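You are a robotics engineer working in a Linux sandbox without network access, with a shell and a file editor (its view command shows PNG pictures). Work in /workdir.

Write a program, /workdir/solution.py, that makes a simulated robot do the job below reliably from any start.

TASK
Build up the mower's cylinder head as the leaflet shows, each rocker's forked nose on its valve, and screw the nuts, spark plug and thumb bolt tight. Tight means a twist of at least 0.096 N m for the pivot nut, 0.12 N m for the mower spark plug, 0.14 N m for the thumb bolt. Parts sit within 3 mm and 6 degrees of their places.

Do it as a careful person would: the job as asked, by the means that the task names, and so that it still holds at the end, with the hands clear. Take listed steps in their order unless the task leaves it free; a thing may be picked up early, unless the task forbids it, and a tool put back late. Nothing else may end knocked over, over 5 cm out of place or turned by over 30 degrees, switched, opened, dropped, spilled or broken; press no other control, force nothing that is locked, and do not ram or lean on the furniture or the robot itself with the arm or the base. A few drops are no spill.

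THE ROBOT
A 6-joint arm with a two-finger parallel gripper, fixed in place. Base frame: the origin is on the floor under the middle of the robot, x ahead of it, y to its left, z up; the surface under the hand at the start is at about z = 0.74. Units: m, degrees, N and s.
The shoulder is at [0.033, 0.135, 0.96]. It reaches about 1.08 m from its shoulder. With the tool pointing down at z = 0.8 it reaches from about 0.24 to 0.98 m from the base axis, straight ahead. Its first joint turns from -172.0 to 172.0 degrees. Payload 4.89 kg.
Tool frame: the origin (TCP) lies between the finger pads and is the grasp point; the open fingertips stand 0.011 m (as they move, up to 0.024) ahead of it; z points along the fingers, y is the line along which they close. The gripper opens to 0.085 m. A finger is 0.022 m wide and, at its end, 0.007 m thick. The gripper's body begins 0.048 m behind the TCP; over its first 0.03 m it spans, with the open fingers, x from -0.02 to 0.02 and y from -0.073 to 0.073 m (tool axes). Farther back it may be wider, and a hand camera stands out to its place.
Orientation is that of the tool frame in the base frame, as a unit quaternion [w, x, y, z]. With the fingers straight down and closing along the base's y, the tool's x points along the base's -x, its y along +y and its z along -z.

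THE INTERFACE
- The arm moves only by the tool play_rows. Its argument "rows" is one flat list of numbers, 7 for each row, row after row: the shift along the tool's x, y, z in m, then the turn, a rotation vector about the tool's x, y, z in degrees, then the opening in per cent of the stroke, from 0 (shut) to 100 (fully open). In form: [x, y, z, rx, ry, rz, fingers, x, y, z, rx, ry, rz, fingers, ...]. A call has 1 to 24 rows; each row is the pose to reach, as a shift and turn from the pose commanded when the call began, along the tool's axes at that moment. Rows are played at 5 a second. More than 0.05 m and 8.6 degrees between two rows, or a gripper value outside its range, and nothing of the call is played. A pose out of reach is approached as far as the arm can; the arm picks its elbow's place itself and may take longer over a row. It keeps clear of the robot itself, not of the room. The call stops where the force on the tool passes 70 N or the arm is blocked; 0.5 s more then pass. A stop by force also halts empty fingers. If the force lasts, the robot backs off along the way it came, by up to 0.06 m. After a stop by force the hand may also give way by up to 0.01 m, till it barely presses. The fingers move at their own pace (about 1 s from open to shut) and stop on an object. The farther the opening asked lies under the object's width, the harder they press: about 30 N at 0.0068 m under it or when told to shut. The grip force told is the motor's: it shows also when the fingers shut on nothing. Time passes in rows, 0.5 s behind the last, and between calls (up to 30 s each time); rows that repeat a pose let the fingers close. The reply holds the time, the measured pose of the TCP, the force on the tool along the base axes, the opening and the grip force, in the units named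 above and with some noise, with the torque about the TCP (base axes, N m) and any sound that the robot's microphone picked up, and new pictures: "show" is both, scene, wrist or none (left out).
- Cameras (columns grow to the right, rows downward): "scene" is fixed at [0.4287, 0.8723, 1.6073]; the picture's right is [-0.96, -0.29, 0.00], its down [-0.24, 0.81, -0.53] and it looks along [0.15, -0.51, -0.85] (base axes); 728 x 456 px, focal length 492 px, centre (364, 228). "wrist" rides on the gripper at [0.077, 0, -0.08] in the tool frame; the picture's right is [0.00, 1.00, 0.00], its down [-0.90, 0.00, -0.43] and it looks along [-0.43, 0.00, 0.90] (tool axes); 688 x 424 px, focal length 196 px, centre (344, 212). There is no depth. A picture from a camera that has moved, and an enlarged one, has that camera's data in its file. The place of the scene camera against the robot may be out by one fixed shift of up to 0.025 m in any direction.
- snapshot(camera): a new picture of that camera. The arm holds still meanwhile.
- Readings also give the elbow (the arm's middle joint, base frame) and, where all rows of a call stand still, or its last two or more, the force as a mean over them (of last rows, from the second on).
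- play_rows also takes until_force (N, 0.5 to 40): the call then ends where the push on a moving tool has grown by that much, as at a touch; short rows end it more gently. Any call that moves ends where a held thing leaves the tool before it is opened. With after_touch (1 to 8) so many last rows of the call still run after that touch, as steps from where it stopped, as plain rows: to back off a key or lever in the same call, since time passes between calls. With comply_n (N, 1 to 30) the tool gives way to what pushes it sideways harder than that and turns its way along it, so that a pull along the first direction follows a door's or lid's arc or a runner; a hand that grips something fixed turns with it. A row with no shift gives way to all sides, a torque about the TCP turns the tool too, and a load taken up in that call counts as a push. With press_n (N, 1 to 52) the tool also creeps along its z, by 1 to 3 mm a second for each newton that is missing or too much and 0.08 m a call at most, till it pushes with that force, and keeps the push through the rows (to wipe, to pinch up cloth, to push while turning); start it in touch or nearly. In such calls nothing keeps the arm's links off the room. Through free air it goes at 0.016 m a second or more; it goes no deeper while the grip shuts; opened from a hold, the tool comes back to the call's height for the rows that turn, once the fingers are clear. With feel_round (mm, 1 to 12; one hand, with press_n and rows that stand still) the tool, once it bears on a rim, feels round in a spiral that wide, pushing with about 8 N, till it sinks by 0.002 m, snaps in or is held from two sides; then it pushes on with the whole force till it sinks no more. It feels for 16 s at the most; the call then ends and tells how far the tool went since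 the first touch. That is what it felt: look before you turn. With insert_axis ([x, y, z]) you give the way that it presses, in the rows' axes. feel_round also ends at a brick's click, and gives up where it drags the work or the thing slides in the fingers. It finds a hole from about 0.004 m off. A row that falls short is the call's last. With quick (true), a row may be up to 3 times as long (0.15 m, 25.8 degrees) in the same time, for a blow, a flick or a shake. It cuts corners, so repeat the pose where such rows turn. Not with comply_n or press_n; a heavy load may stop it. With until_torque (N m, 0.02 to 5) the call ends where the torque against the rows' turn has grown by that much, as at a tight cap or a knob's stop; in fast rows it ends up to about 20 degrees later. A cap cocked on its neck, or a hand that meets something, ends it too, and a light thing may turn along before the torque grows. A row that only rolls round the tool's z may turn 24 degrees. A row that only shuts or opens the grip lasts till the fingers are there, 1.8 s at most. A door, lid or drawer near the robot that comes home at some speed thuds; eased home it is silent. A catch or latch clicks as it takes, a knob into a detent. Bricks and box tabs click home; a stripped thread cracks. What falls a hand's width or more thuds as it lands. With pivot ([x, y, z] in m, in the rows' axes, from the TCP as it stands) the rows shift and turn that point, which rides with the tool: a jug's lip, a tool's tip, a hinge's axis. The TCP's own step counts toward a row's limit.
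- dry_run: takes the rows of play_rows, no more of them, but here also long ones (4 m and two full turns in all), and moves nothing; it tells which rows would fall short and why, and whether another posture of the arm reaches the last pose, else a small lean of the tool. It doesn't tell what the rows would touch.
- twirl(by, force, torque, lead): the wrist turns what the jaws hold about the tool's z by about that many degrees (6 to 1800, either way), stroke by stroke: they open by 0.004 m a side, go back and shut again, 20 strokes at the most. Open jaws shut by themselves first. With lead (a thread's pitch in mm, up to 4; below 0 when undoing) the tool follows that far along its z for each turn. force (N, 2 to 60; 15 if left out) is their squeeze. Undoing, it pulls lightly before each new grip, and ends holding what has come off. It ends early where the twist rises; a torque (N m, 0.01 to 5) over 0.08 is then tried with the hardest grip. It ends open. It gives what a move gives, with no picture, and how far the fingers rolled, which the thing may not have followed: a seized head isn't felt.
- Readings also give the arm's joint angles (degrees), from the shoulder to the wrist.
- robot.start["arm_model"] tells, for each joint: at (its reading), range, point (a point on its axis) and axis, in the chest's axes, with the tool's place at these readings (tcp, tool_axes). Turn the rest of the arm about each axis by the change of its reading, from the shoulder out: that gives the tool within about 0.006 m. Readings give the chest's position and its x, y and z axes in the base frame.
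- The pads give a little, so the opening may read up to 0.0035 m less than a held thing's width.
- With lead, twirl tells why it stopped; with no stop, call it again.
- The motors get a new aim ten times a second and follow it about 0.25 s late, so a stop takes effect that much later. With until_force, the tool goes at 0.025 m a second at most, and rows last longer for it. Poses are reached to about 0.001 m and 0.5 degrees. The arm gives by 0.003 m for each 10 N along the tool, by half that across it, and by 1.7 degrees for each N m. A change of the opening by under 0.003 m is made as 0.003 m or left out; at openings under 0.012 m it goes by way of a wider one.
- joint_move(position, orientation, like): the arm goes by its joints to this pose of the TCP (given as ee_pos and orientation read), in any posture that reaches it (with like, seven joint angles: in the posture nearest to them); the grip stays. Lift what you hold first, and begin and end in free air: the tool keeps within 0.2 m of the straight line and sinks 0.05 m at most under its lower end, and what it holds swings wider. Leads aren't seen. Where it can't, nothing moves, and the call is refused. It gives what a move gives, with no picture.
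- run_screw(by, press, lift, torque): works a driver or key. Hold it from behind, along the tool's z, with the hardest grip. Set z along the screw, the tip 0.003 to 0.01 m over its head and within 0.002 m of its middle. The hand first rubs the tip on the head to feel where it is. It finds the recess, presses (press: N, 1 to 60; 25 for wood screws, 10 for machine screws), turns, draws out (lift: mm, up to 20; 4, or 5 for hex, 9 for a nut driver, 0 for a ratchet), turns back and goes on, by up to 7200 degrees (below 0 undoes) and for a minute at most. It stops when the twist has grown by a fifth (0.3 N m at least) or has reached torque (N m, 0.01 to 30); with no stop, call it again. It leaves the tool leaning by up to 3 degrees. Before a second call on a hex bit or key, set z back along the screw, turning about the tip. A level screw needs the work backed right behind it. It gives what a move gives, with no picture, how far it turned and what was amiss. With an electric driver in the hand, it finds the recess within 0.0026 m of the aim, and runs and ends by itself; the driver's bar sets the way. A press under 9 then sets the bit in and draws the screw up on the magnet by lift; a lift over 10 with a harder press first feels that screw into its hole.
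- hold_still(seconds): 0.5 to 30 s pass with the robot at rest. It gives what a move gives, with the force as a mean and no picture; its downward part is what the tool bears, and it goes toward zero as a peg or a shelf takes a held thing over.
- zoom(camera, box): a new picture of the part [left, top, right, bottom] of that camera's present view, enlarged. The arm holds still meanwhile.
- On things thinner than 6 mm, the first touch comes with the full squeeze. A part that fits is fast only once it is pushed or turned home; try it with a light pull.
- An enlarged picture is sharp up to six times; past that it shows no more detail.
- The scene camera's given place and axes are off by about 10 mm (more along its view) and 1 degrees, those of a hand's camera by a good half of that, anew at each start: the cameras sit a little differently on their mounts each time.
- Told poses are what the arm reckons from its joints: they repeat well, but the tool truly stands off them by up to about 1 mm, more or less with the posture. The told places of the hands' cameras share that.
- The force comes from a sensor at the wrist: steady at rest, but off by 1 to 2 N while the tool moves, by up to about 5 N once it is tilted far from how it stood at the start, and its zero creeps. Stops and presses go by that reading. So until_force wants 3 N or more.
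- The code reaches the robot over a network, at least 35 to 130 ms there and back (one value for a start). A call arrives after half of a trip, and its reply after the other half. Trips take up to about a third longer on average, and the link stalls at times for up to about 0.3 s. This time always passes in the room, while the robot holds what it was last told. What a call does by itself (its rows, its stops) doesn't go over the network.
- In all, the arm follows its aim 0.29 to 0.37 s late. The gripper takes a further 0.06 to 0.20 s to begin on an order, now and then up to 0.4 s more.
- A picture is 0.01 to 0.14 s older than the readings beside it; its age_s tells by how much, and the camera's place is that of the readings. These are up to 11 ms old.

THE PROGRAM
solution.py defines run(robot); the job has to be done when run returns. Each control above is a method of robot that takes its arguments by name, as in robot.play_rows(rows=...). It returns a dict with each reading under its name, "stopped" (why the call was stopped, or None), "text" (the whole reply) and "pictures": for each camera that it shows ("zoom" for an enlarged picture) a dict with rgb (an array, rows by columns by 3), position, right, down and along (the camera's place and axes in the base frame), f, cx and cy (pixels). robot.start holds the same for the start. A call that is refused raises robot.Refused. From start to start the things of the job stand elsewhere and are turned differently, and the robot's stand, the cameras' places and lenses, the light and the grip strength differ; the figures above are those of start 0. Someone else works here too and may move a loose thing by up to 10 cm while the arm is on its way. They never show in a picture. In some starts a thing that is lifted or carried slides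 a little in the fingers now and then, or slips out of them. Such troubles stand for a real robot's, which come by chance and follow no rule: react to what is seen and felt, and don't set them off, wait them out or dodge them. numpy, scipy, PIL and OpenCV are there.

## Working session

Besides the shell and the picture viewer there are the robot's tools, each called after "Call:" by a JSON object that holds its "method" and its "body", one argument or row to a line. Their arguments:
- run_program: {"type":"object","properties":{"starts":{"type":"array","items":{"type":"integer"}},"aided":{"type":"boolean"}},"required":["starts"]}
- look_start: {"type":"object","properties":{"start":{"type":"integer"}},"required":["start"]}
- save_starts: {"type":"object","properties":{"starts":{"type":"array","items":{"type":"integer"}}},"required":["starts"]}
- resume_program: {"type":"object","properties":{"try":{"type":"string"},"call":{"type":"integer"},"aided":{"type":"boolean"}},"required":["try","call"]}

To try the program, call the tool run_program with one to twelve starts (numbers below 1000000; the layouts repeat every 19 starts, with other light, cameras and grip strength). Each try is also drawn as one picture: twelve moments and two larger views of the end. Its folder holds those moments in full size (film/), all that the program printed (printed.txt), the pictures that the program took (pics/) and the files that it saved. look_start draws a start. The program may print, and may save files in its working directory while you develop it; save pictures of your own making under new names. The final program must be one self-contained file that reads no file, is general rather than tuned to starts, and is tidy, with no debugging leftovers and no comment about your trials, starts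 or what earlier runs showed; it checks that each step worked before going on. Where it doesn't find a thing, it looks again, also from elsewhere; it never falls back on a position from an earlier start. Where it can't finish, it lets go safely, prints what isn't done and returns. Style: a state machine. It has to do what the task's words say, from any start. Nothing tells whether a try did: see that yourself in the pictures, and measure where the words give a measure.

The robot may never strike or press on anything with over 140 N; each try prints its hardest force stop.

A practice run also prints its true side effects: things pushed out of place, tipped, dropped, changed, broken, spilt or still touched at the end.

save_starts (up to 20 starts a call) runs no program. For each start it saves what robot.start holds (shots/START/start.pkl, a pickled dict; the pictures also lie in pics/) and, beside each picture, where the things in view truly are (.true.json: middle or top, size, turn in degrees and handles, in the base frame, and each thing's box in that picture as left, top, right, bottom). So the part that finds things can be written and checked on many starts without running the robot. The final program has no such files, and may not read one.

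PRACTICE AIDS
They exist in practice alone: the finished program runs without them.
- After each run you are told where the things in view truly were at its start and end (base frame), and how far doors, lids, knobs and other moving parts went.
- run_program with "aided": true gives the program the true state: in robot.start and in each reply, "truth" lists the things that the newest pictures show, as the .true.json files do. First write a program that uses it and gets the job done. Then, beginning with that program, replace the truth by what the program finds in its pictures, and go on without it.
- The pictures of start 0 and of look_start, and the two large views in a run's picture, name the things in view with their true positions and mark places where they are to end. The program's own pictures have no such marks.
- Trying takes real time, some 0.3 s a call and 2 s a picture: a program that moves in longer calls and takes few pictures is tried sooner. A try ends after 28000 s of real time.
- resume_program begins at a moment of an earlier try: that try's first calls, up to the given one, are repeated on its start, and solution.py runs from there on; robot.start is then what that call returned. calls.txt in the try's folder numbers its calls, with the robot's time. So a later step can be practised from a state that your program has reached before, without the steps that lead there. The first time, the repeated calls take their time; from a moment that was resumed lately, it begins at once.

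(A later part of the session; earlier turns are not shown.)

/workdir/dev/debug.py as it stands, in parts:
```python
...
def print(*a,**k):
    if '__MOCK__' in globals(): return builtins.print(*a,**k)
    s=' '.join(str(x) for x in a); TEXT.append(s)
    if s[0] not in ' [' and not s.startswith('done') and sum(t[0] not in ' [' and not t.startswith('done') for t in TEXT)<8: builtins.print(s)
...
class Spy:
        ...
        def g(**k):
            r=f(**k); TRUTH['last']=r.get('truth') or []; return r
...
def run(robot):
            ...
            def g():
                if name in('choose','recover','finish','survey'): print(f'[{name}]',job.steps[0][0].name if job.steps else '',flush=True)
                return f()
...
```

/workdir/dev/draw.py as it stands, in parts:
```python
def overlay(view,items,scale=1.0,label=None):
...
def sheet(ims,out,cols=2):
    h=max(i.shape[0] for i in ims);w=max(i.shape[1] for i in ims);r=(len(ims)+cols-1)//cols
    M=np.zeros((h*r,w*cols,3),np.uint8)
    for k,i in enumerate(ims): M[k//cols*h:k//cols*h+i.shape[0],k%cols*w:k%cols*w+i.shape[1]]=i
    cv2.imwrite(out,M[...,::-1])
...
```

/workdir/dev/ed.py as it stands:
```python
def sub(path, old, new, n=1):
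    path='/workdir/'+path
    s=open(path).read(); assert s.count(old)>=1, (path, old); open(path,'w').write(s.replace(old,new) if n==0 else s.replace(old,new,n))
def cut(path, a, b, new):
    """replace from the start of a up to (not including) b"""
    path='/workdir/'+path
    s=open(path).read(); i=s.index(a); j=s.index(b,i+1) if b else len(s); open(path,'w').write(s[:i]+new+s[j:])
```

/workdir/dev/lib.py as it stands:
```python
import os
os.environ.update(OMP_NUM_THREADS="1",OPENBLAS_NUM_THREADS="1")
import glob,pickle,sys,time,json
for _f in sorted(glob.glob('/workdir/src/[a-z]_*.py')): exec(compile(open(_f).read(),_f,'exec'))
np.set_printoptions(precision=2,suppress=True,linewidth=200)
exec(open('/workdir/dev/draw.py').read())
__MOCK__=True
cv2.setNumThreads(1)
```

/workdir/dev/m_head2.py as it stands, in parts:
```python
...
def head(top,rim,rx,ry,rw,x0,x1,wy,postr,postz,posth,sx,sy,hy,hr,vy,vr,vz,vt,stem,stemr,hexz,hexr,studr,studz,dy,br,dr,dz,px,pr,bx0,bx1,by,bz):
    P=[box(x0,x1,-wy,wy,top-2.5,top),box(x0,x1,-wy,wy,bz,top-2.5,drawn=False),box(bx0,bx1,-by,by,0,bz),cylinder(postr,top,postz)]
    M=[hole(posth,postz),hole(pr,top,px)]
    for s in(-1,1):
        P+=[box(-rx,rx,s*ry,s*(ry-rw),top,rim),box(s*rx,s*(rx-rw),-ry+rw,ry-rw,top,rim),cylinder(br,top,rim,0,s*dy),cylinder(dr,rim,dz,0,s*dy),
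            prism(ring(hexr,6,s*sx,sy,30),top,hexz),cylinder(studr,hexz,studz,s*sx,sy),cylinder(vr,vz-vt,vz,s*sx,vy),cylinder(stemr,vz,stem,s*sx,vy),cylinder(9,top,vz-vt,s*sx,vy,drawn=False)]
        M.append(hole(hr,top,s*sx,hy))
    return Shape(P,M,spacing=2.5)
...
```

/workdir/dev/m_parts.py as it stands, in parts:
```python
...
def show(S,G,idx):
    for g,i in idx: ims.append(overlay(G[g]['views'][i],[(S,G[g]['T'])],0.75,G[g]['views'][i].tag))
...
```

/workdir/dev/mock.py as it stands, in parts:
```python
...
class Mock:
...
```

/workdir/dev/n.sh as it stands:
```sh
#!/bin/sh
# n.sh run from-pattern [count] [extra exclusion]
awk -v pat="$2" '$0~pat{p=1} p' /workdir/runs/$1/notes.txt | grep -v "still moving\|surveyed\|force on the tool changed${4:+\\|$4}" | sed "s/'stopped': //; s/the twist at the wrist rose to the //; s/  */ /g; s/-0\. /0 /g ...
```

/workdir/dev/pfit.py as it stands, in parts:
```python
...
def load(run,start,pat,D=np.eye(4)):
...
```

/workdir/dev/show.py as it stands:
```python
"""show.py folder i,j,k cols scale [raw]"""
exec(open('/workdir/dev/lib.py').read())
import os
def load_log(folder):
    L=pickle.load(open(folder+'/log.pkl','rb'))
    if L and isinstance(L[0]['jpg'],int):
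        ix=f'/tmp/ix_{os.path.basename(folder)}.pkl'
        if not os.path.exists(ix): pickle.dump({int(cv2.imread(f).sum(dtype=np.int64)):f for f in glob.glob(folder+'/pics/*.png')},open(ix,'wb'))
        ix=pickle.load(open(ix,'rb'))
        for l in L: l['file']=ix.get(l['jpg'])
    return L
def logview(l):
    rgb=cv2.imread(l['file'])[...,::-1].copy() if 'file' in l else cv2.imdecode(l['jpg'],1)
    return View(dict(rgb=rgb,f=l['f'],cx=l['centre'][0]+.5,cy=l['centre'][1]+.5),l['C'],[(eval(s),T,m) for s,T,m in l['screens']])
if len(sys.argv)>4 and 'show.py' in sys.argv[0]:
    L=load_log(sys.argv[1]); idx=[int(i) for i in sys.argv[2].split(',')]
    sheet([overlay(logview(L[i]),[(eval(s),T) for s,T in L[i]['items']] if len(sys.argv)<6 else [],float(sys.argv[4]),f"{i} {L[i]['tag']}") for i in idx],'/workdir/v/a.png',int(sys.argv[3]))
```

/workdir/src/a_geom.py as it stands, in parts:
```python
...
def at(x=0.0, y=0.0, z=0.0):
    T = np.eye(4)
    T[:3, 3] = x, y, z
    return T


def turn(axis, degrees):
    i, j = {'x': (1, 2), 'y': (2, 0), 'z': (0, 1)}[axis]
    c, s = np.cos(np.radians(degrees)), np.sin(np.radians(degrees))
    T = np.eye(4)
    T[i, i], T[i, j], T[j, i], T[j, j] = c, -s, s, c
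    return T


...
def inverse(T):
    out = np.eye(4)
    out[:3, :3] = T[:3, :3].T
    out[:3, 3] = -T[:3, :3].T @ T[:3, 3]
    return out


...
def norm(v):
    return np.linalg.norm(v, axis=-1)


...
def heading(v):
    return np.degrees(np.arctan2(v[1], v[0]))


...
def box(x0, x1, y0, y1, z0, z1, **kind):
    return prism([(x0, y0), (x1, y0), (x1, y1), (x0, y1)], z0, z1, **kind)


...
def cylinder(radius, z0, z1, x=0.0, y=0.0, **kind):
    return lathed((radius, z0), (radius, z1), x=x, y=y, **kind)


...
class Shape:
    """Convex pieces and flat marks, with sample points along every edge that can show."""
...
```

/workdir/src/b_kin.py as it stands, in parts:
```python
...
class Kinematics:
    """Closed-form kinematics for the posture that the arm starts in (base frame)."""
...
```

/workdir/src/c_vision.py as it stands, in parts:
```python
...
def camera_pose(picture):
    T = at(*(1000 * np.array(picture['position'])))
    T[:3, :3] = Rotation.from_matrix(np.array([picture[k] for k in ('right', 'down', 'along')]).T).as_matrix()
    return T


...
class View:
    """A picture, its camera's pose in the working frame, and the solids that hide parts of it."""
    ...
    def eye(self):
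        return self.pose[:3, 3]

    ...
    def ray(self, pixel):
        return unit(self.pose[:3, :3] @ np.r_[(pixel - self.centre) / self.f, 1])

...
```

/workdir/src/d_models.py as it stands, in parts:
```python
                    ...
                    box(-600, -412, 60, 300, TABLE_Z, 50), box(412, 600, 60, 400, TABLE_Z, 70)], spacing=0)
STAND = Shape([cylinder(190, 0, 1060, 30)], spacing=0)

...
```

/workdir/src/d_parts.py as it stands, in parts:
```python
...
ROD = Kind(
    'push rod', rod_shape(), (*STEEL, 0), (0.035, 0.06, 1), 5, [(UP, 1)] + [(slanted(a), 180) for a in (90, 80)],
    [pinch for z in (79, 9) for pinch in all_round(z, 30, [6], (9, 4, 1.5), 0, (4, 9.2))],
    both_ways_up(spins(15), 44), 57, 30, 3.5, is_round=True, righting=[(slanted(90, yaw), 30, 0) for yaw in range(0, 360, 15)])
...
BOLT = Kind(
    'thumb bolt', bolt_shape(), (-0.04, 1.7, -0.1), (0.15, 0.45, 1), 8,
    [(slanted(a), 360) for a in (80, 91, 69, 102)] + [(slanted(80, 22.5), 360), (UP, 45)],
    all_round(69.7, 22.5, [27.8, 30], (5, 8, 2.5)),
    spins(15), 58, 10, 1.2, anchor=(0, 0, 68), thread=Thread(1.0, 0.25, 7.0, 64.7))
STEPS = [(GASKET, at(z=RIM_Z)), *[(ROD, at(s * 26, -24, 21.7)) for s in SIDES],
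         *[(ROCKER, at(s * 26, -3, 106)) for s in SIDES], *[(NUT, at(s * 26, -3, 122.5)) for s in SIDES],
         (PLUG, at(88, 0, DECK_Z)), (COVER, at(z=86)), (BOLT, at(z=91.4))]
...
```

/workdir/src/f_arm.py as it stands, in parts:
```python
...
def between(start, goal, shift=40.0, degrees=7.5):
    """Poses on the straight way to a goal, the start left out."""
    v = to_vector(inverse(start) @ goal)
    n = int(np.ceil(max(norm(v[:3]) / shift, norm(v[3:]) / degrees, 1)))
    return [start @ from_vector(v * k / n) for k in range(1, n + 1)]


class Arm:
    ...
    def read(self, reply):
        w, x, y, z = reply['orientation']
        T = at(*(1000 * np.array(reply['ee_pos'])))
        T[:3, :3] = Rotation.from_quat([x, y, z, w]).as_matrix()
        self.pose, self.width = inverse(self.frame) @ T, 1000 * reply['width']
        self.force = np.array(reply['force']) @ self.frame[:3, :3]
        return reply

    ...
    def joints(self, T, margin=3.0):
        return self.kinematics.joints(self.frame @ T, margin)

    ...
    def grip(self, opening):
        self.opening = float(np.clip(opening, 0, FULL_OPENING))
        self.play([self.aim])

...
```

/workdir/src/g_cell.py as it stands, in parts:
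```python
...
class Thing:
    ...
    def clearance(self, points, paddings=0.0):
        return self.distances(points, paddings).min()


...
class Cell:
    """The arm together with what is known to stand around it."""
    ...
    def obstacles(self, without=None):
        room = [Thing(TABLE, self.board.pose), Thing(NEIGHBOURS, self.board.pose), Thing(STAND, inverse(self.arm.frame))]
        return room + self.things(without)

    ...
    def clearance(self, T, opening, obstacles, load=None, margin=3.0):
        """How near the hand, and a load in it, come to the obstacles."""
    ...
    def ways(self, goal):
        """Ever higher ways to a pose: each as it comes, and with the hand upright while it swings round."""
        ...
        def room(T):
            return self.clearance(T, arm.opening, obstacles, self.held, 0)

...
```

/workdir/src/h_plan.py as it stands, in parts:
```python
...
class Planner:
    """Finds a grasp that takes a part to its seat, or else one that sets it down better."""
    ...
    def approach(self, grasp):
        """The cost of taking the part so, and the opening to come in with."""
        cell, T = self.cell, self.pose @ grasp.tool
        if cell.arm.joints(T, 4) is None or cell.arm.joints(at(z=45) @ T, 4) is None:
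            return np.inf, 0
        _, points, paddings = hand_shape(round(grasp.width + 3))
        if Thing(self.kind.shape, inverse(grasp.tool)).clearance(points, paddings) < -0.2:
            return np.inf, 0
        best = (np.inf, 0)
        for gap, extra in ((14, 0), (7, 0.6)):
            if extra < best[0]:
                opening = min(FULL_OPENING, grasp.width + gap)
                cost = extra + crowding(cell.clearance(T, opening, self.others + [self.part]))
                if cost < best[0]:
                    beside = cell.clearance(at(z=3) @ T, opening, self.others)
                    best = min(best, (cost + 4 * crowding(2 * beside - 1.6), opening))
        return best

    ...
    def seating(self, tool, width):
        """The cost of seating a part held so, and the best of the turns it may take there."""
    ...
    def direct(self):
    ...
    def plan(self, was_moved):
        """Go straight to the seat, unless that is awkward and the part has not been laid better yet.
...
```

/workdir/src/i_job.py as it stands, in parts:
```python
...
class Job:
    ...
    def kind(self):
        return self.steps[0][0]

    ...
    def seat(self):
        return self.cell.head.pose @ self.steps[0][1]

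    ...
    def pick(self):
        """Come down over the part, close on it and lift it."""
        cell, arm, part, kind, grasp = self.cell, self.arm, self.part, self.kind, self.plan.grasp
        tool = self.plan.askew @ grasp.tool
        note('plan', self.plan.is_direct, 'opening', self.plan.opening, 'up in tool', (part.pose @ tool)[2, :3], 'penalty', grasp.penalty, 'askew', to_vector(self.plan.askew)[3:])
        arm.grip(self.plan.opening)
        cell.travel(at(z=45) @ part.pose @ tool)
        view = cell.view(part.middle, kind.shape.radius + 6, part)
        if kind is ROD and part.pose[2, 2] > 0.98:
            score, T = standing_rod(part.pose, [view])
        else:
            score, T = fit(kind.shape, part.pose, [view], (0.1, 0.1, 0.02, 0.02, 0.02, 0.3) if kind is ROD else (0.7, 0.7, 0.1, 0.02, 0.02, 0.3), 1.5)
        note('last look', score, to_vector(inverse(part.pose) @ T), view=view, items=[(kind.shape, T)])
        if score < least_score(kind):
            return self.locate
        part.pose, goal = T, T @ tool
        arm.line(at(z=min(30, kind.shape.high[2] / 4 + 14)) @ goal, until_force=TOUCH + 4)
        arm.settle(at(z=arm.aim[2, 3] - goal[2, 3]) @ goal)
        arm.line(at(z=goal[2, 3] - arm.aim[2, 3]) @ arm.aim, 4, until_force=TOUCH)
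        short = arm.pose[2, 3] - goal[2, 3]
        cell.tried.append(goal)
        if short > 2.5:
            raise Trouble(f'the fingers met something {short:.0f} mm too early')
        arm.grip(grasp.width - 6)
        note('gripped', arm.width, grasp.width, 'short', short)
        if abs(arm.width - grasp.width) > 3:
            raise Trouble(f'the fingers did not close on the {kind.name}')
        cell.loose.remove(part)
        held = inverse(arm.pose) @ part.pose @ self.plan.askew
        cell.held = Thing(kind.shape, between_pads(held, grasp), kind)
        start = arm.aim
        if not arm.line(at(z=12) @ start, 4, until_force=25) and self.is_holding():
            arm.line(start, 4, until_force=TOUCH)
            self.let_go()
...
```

```bash
cd /workdir; cat > /tmp/q.py <<'EOF'
exec(open('/workdir/dev/lib.py').read())
for r in sorted(glob.glob('/workdir/runs/01[23]_*')):
    L=pickle.load(open(r+'/log.pkl','rb')); N=open(r+'/notes.txt').read().split('\n'); out=[]
    for k,n in enumerate(N):
        if 'last look' in n:
            l=L[int(n.split('#')[-1])]
            if l['items'][0][0]=='PLUG.shape':
                T=l['items'][0][1]; g=[x for x in N[k:k+4] if 'gripped' in x]
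                out.append((round(heading(T[:3,0])),round(heading(T[:3,:3].T@l['C'][:3,0])%180),g and g[0].split()[2]))
    print(r[-11:],out)
EOF
python3 /tmp/q.py; python3 dev/show.py runs/013_start62 42,43,44 3 0.65
```

```text
012_start21 [(-3, 0, '24.0')]
012_start38 []
012_start39 []
012_start41 [(0, 60, '23.9')]
013_start57 [(-1, 150, '20.8'), (-2, 150, '20.8'), (-2, 180, '24.0')]
013_start58 []
013_start61 [(0, 30, '20.8'), (0, 60, '24.1')]
013_start62 [(-3, 61, '24.0')]
013_start63 [(0, 30, '20.8'), (0, 0, '23.9')]
013_start64 [(0, 30, '20.8'), (0, 60, '24.1')]
013_start65 [(-3, 60, '23.9')]
013_start66 []
```

View /workdir/v/a.png

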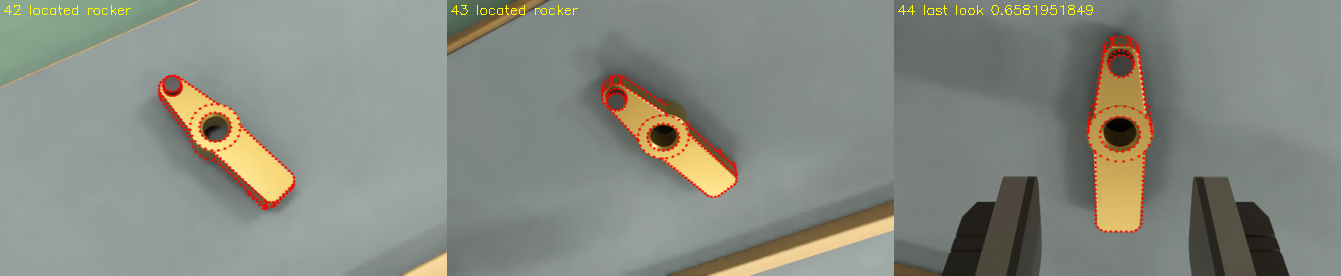

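```bash
cd /workdir; cat > dev/state.py <<'EOF'
exec(open('/workdir/dev/show.py').read()); exec(open('/workdir/dev/debug.py').read()); exec(open('/workdir/dev/mock.py').read())
KINDS={k+'.shape':globals()[k] for k in('GASKET','ROD','ROCKER','NUT','PLUG','COVER','BOLT')}
def cell_from(run,i,done,opening=85.3):
    """cell as it was at log entry i (a board-frame view), with so many steps done"""
    L=load_log('/workdir/runs/'+run); l=L[i]; m=Mock(int(run.split('start')[1])%19); c=Cell(m); S=l['screens']
    c.head.pose=[T for s,T,_ in S if s=='HEAD'][0]; c.board.pose=[T for s,T,_ in S if s=='BOARD'][0]; c.arm.frame=m.H@inverse(c.head.pose)
    c.seated=STEPS[:done]; th=[Thing(eval(s),T,KINDS[s]) for s,T,_ in S[3:]]; c.loose=th[:len(th)-done]
    c.arm.pose=c.arm.aim=S[0][1]; c.arm.opening=c.arm.width=opening
    return c,L
def why(self,goal):
    arm,obs=self.arm,self.obstacles(); room=lambda T,o=obs:self.clearance(T,arm.opening,o,self.held,0)
    ends=[(T,max(-4,room(T))) for T in (arm.aim,goal)]
    print('ends',[(T[:3,3].round(),T[2,:3].round(2),round(r,1),None if arm.joints(T,0) is None else arm.joints(T,0).round()) for T,r in ends])
    for way in self.ways(goal):
        for k,T in enumerate(T for a,b in zip([arm.aim]+way,way) for T in between(a,b,16,5)):
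            w=min(2,*(r-1+.01*norm(T[:3,3]-e[:3,3]) for e,r in ends))
            if room(T)<w: print(k,T[:3,3].round(),round(room(T),1),round(w,1),None if arm.joints(T,0) is None else arm.joints(T,0).round(),[i for i,o in enumerate(obs) if room(T,[o])<w][:2]); break
        else: print('free'); return
EOF
cat > /tmp/q.py <<'EOF'
exec(open('/workdir/dev/state.py').read())
c,L=cell_from('013_start57',127,9); part=Thing(BOLT.shape,L[127]['items'][0][1],BOLT); c.loose.append(part)
p=Planner(c,part,c.head.pose@STEPS[9][1]).plan(False); c.arm.opening=p.opening; why(c,at(z=45)@part.pose@p.askew@p.grasp.tool)
c,L=cell_from('013_start62',109,9,24); part=Thing(BOLT.shape,L[109]['items'][0][1],BOLT); c.held=Thing(BOLT.shape,L[110]['items'][0][1],BOLT)
c.arm.aim=at(z=45)@part.pose@inverse(c.held.pose); seat=c.head.pose@STEPS[9][1]; _,S=Planner(c,part,seat).seating(inverse(c.held.pose),29); why(c,at(z=64)@seat@S@inverse(c.held.pose))
EOF
python3 /tmp/q.py | sed 's/array//g; s/np.float64//g; s/  */ /g' | cut -c1-230 | awk 'NR<8 || /ends/ {n=0} n++<7'
```

```text
ends [(([ 172., -139., 107.]), ([-0.26, -0. , -0.97]), 12.0, ([ 2., 9., 134., 156., 83., -27.])), (([ 186., -173., 64.]), ([-0.28, 0. , -0.96]), (2.1), ([ -1., 11., 142., 166., 81., -36.]))]
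4 [ 186. -173. 79.] -2.5 1.2 [ -1. 9. 141. 163. 81. -36.] [2]
12 [ 186. -173. 79.] -2.5 1.2 [ -1. 9. 141. 163. 81. -36.] [2]
9 [ 186. -173. 76.] -1.5 1.2 [ -1. 9. 141. 164. 81. -36.] [2]
17 [ 186. -173. 76.] -1.5 1.2 [ -1. 9. 141. 164. 81. -36.] [2]
16 [ 186. -173. 76.] -1.7 1.2 [ -1. 9. 141. 163. 81. -36.] [2]
24 [ 186. -173. 76.] -1.7 1.2 [ -1. 9. 141. 163. 81. -36.] [2]
22 [ 186. -173. 77.] -1.7 1.2 [ -1. 9. 141. 163. 81. -36.] [2]
30 [ 186. -173. 77.] -1.7 1.2 [ -1. 9. 141. 163. 81. -36.] [2]
28 [ 186. -173. 78.] -2.0 1.2 [ -1. 9. 141. 163. 81. -36.] [2]
36 [ 186. -173. 78.] -2.0 1.2 [ -1. 9. 141. 163. 81. -36.] [2]
40 [ 186. -173. 77.] -1.7 1.2 [ -1. 9. 141. 163. 81. -36.] [2]
48 [ 186. -173. 77.] -1.7 1.2 [ -1. 9. 141. 163. 81. -36.] [2]
ends [(([ 348., -160., 80.]), ([ 0.06, 0.64, -0.76]), -4, ([-39., 21., 145., 189., 57., 44.])), (([ -1., 43., 240.]), ([ 0.92, 0. , -0.4 ]), (5.9), ([-0., 58., 34., 38., 43., 28.]))]
1 [ 348. -160. 105.] -7.9 -4.7 [-39. 15. 145. 183. 57. 44.] [2]
1 [ 348. -160. 105.] -7.9 -4.7 [-39. 15. 145. 183. 57. 44.] [2]
1 [ 348. -160. 106.] -8.1 -4.7 [-39. 15. 145. 183. 57. 44.] [2]
1 [ 348. -160. 106.] -8.1 -4.7 [-39. 15. 145. 183. 57. 44.] [2]
1 [ 348. -160. 106.] -8.1 -4.7 [-39. 15. 145. 183. 57. 44.] [2]
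1 [ 348. -160. 106.] -8.1 -4.7 [-39. 15. 145. 183. 57. 44.] [2]
```

```bash
cd /workdir; cat > /tmp/q.py <<'EOF'
exec(open('/workdir/dev/lib.py').read())
ims=[]
for s in (0,7):
    st=pickle.load(open(f'/workdir/shots/{s}/start.pkl','rb')); p=st['pictures']['scene']; v=View(p,camera_pose(p)); k=Kinematics(st); print(k.origin)
    ims.append(overlay(v,[(Shape([cylinder(190,0,1060,30)],spacing=20),np.eye(4)),(Shape([cylinder(100,0,1060,30)],spacing=20),np.eye(4))],.9))
sheet(ims,'/workdir/v/a.png',2)
EOF
python3 /tmp/q.py
```

```text
[ 59.8   0.2 960. ]
[ 60.1   0.1 960. ]
```

View /workdir/v/a.png

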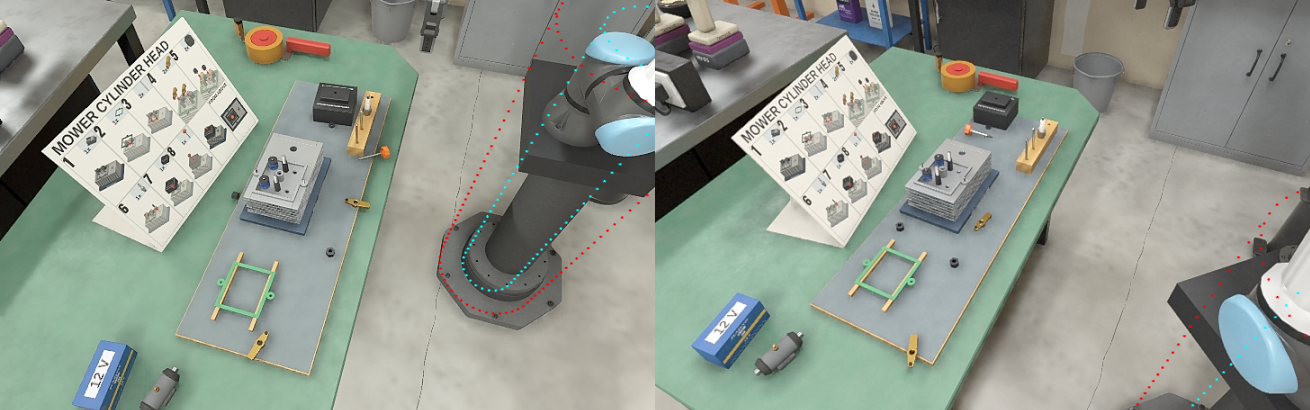

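```bash
cd /workdir; cat > /tmp/q.py <<'EOF'
exec(open('/workdir/dev/lib.py').read())
for s,px in ((0,[(527,60),(520,152)]),(7,[(1180-655,283),(1240-655,262)])):
    st=pickle.load(open(f'/workdir/shots/{s}/start.pkl','rb')); p=st['pictures']['scene']; v=View(p,camera_pose(p))
    for u in px: r=v.ray(np.array(u)/.9); print(s,v.eye+r*(797-v.eye[2])/r[2])
EOF
python3 /tmp/q.py; sh dev/n.sh 013_start58 'choose. nut' 70 'head\|last look' | cut -c1-130 | head -50
```

```text
0 [ 189.17 -214.87  797.  ]
0 [185.96 117.2  797.  ]
7 [ 109.08 -234.27  797.  ]
7 [ -35.7  -235.18  797.  ]
[choose] nut
 . located nut 0.56 [-151.47 163.58 -2.53] 90.68 #227
 . truth - mine [0.5 -0.6 -1.5] tilt 90 91 yaw -66
 . plan False opening 26.7 up in tool [0.01 -0.01 -1. ] penalty 2.4 askew [0. 0. 0.]
 . gripped 12.7 12.7 short -0.35
 . hold 0.44 [-0.07 -0.06 0.09] [0.09 0. -0.06] 0.67 [-0.29 3.18 0.37] [-1.09 -0.04 2.21] #230
 . truth - mine [0.7 -0.7 1.9] tilt 90 90 yaw -5
 . set down -1.63 up in tool [0 0. -1.] up in part [1. -0.06 0.01]
 . located nut 0.77 [-184.73 -51.08 8.89] 90.94 #231
 . truth - mine [-0.3 0.1 -0.9] tilt 90 91 yaw -35
 . plan False opening 33.2 up in tool [0.6 -0.02 -0.8 ] penalty 1.5 askew [0. 0. 0.]
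 . gripped 19.5 19.2 short -0.04
 . hold 0.68 [-0.1 -0.29 0.04] [-0.22 0.03 0.19] 0.82 [0.02 2.66 -0.3 ] [-0.64 0.03 0.96] #234
 . truth - mine [0 0.8 0.8] tilt 90 88 yaw 54
 . set down -0.37 up in tool [-0.57 0. -0.82] up in part [0.35 0 -0.94]
 . located nut 0.58 [-183.84 -52.63 7.09] 0.04 #235
 . truth - mine [-0.2 -0.4 -1.1] tilt 0 0 yaw -120
 . plan True opening 30.8 up in tool [0 0. -1.] penalty 0.0 askew [0. 0. 0.]
 . gripped 16.8 16.8 short 0.1
 . hold 0.59 [0.02 0.35 0.01] [-0.28 0.29 0.11] 0.75 [1.01 0.12 0.52] [-1.03 0.04 1.23] #238
 . truth - mine [-0.2 -0.5 1. ] tilt 0 1 yaw -120
 ! t 1573.1 stopped in row 5: the held thing left the tool; the commanded pose is now the measured one {'heard': 'thud'}
insert: the arm was stopped on its way
[recover] nut
[survey] nut
 . survey #239
[choose] nut
 . located nut 0.71 [-27.77 -133.87 -3.12] 89.23 #247
 . truth - mine [-0.2 -0.1 -0.9] tilt 90 89 yaw -60
 . plan False opening 33.2 up in tool [0.6 0.01 -0.8 ] penalty 1.5 askew [0. 0. 0.]
pick: no free way for the arm
[recover] nut
[survey] nut
 . survey #249
[choose] nut
 . located nut 0.74 [-27.68 -133.54 -2.9 ] 89.89 #257
 . truth - mine [-0.3 -0.5 -1.1] tilt 90 90 yaw 66
 . plan False opening 33.2 up in tool [0.61 -0.01 -0.79] penalty 1.5 askew [0. 0. 0.]
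pick: no free way for the arm
[recover] nut
[survey] nut
 . survey #259
[choose] nut
 . located nut 0.71 [-27.63 -134.11 -3.27] 89.12 #267
 . truth - mine [-0.4 0.1 -0.7] tilt 90 89 yaw -54
 . plan False opening 33.2 up in tool [0.6 0.01 -0.8 ] penalty 1.5 askew [0. 0. 0.]
pick: no free way for the arm
[recover] nut
[survey] nut
 . survey #269
```

```bash
cd /workdir; cat > /tmp/p.py <<'EOF'
exec(open('/workdir/dev/ed.py').read())
sub('src/d_models.py',"STAND = Shape([cylinder(190, 0, 1060, 30)], spacing=0)","STAND = Shape([box(-300, 200, -245, 245, 0, 805), cylinder(90, 805, 1060, 60)], spacing=0)")
sub('src/i_job.py',"abs(arm.width - grasp.width) > 3:","abs(arm.width - grasp.width) > max(1.2, grasp.width / 6.5):")
sub('src/i_job.py',"arm.grip(grasp.width - 6)","arm.grip(grasp.width - 9)")
sub('src/i_job.py',"        cell.tried.append(goal)\n","")
sub('src/i_job.py',"        arm.grip(self.plan.opening)\n","        cell.tried.append(part.pose @ tool)\n        arm.grip(self.plan.opening)\n")
sub('src/h_plan.py',"beside = cell.clearance(at(z=3) @ T, opening, self.others)","beside = min(cell.clearance(at(z=z) @ T, opening, self.others) for z in (3, 45))")
EOF
python3 /tmp/p.py; cat > /tmp/q.py <<'EOF'
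exec(open('/workdir/dev/state.py').read())
c,L=cell_from('013_start58',51,1); part=Thing(ROD.shape,L[51]['items'][0][1],ROD); c.loose.append(part); print(part.middle,part.pose[:3,2],[t.kind.name for t in c.loose])
for k in (1,2):
  for x,y in ((155,109),(155,-30),(-150,-60),(0,-90)):
    o=[]
    for yaw in range(0,180,45):
        part.pose=c.board.pose@at(x,y,3)@turn('z',yaw)@turn('y',90)@at(z=-44); t=time.time()
        cost,g=Planner(c,part,c.head.pose@STEPS[k][1]).direct(); o.append((round(cost,1),g and round(np.degrees(np.arctan2((part.pose@g[0].tool)[2,0],-(part.pose@g[0].tool)[2,2]))),round(time.time()-t)))
    print(k,x,y,o)
EOF
python3 /tmp/q.py | sed 's/np.float64//g'
```

```text
[155.09 109.01   2.35] [-1.    0.02 -0.01] ['spark plug', 'push rod', 'cover', 'thumb bolt', 'rocker', 'rocker', 'nut', 'nut', 'push rod']
1 155 109 [((8.2), -15, 1), ((8.2), -15, 1), (inf, None, 2), ((8.2), -15, 1)]
1 155 -30 [(inf, None, 0), (inf, None, 0), (inf, None, 0), (inf, None, 0)]
1 -150 -60 [((8.2), -15, 2), ((7.5), 60, 1), ((7.5), 60, 2), ((7.5), 60, 2)]
1 0 -90 [((8.2), -15, 2), ((7.5), 60, 1), ((7.7), -15, 1), ((8.2), -15, 2)]
2 155 109 [((8.8), -15, 1), ((8.8), -15, 1), (inf, None, 2), ((8.8), -15, 1)]
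2 155 -30 [(inf, None, 0), (inf, None, 1), (inf, None, 0), (inf, None, 0)]
2 -150 -60 [((8.8), -15, 2), ((7.5), 60, 1), ((7.5), 60, 2), ((7.5), 60, 2)]
2 0 -90 [((8.8), -15, 2), ((7.5), 60, 1), ((7.5), -15, 1), ((8.8), -15, 2)]
```

```bash
cd /workdir && ls && wc -l src/*.py dev/*.py && cat mk.sh
```

```text
dev
mk.sh
pics
runs
shots
solution.py
src
start0
tools
v
   199 src/a_geom.py
    50 src/b_kin.py
   208 src/c_vision.py
   129 src/d_models.py
    96 src/d_parts.py
   182 src/e_find.py
   106 src/f_arm.py
   179 src/g_cell.py
   210 src/h_plan.py
   535 src/i_job.py
    46 dev/arm0.py
    44 dev/base.py
     8 dev/crop.py
    12 dev/data.py
    67 dev/debug.py
    19 dev/draw.py
    16 dev/e1.py
    22 dev/e2.py
    20 dev/e3.py
    30 dev/e4.py
     7 dev/ed.py
     8 dev/lib.py
    18 dev/m_fing.py
    20 dev/m_head.py
    18 dev/m_head2.py
    73 dev/m_parts.py
   189 dev/mock.py
    58 dev/pfit.py
    17 dev/show.py
    18 dev/state.py
    10 dev/t_board.py
    11 dev/t_cal.py
    15 dev/t_check.py
    17 dev/t_close.py
    11 dev/t_find.py
    17 dev/t_layouts.py
    13 dev/t_mock.py
     4 dev/t_mock0.py
    20 dev/t_plan.py
    18 dev/t_rod.py
    18 dev/t_rod2.py
    27 dev/t_travel.py
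    94 dev/x1.py
    36 dev/x2.py
  2915 total
#!/bin/sh
# development build
cd /workdir; cat src/[a-z]_*.py dev/debug.py $1 > solution.py; python3 -c "exec(open('solution.py').read())"
```

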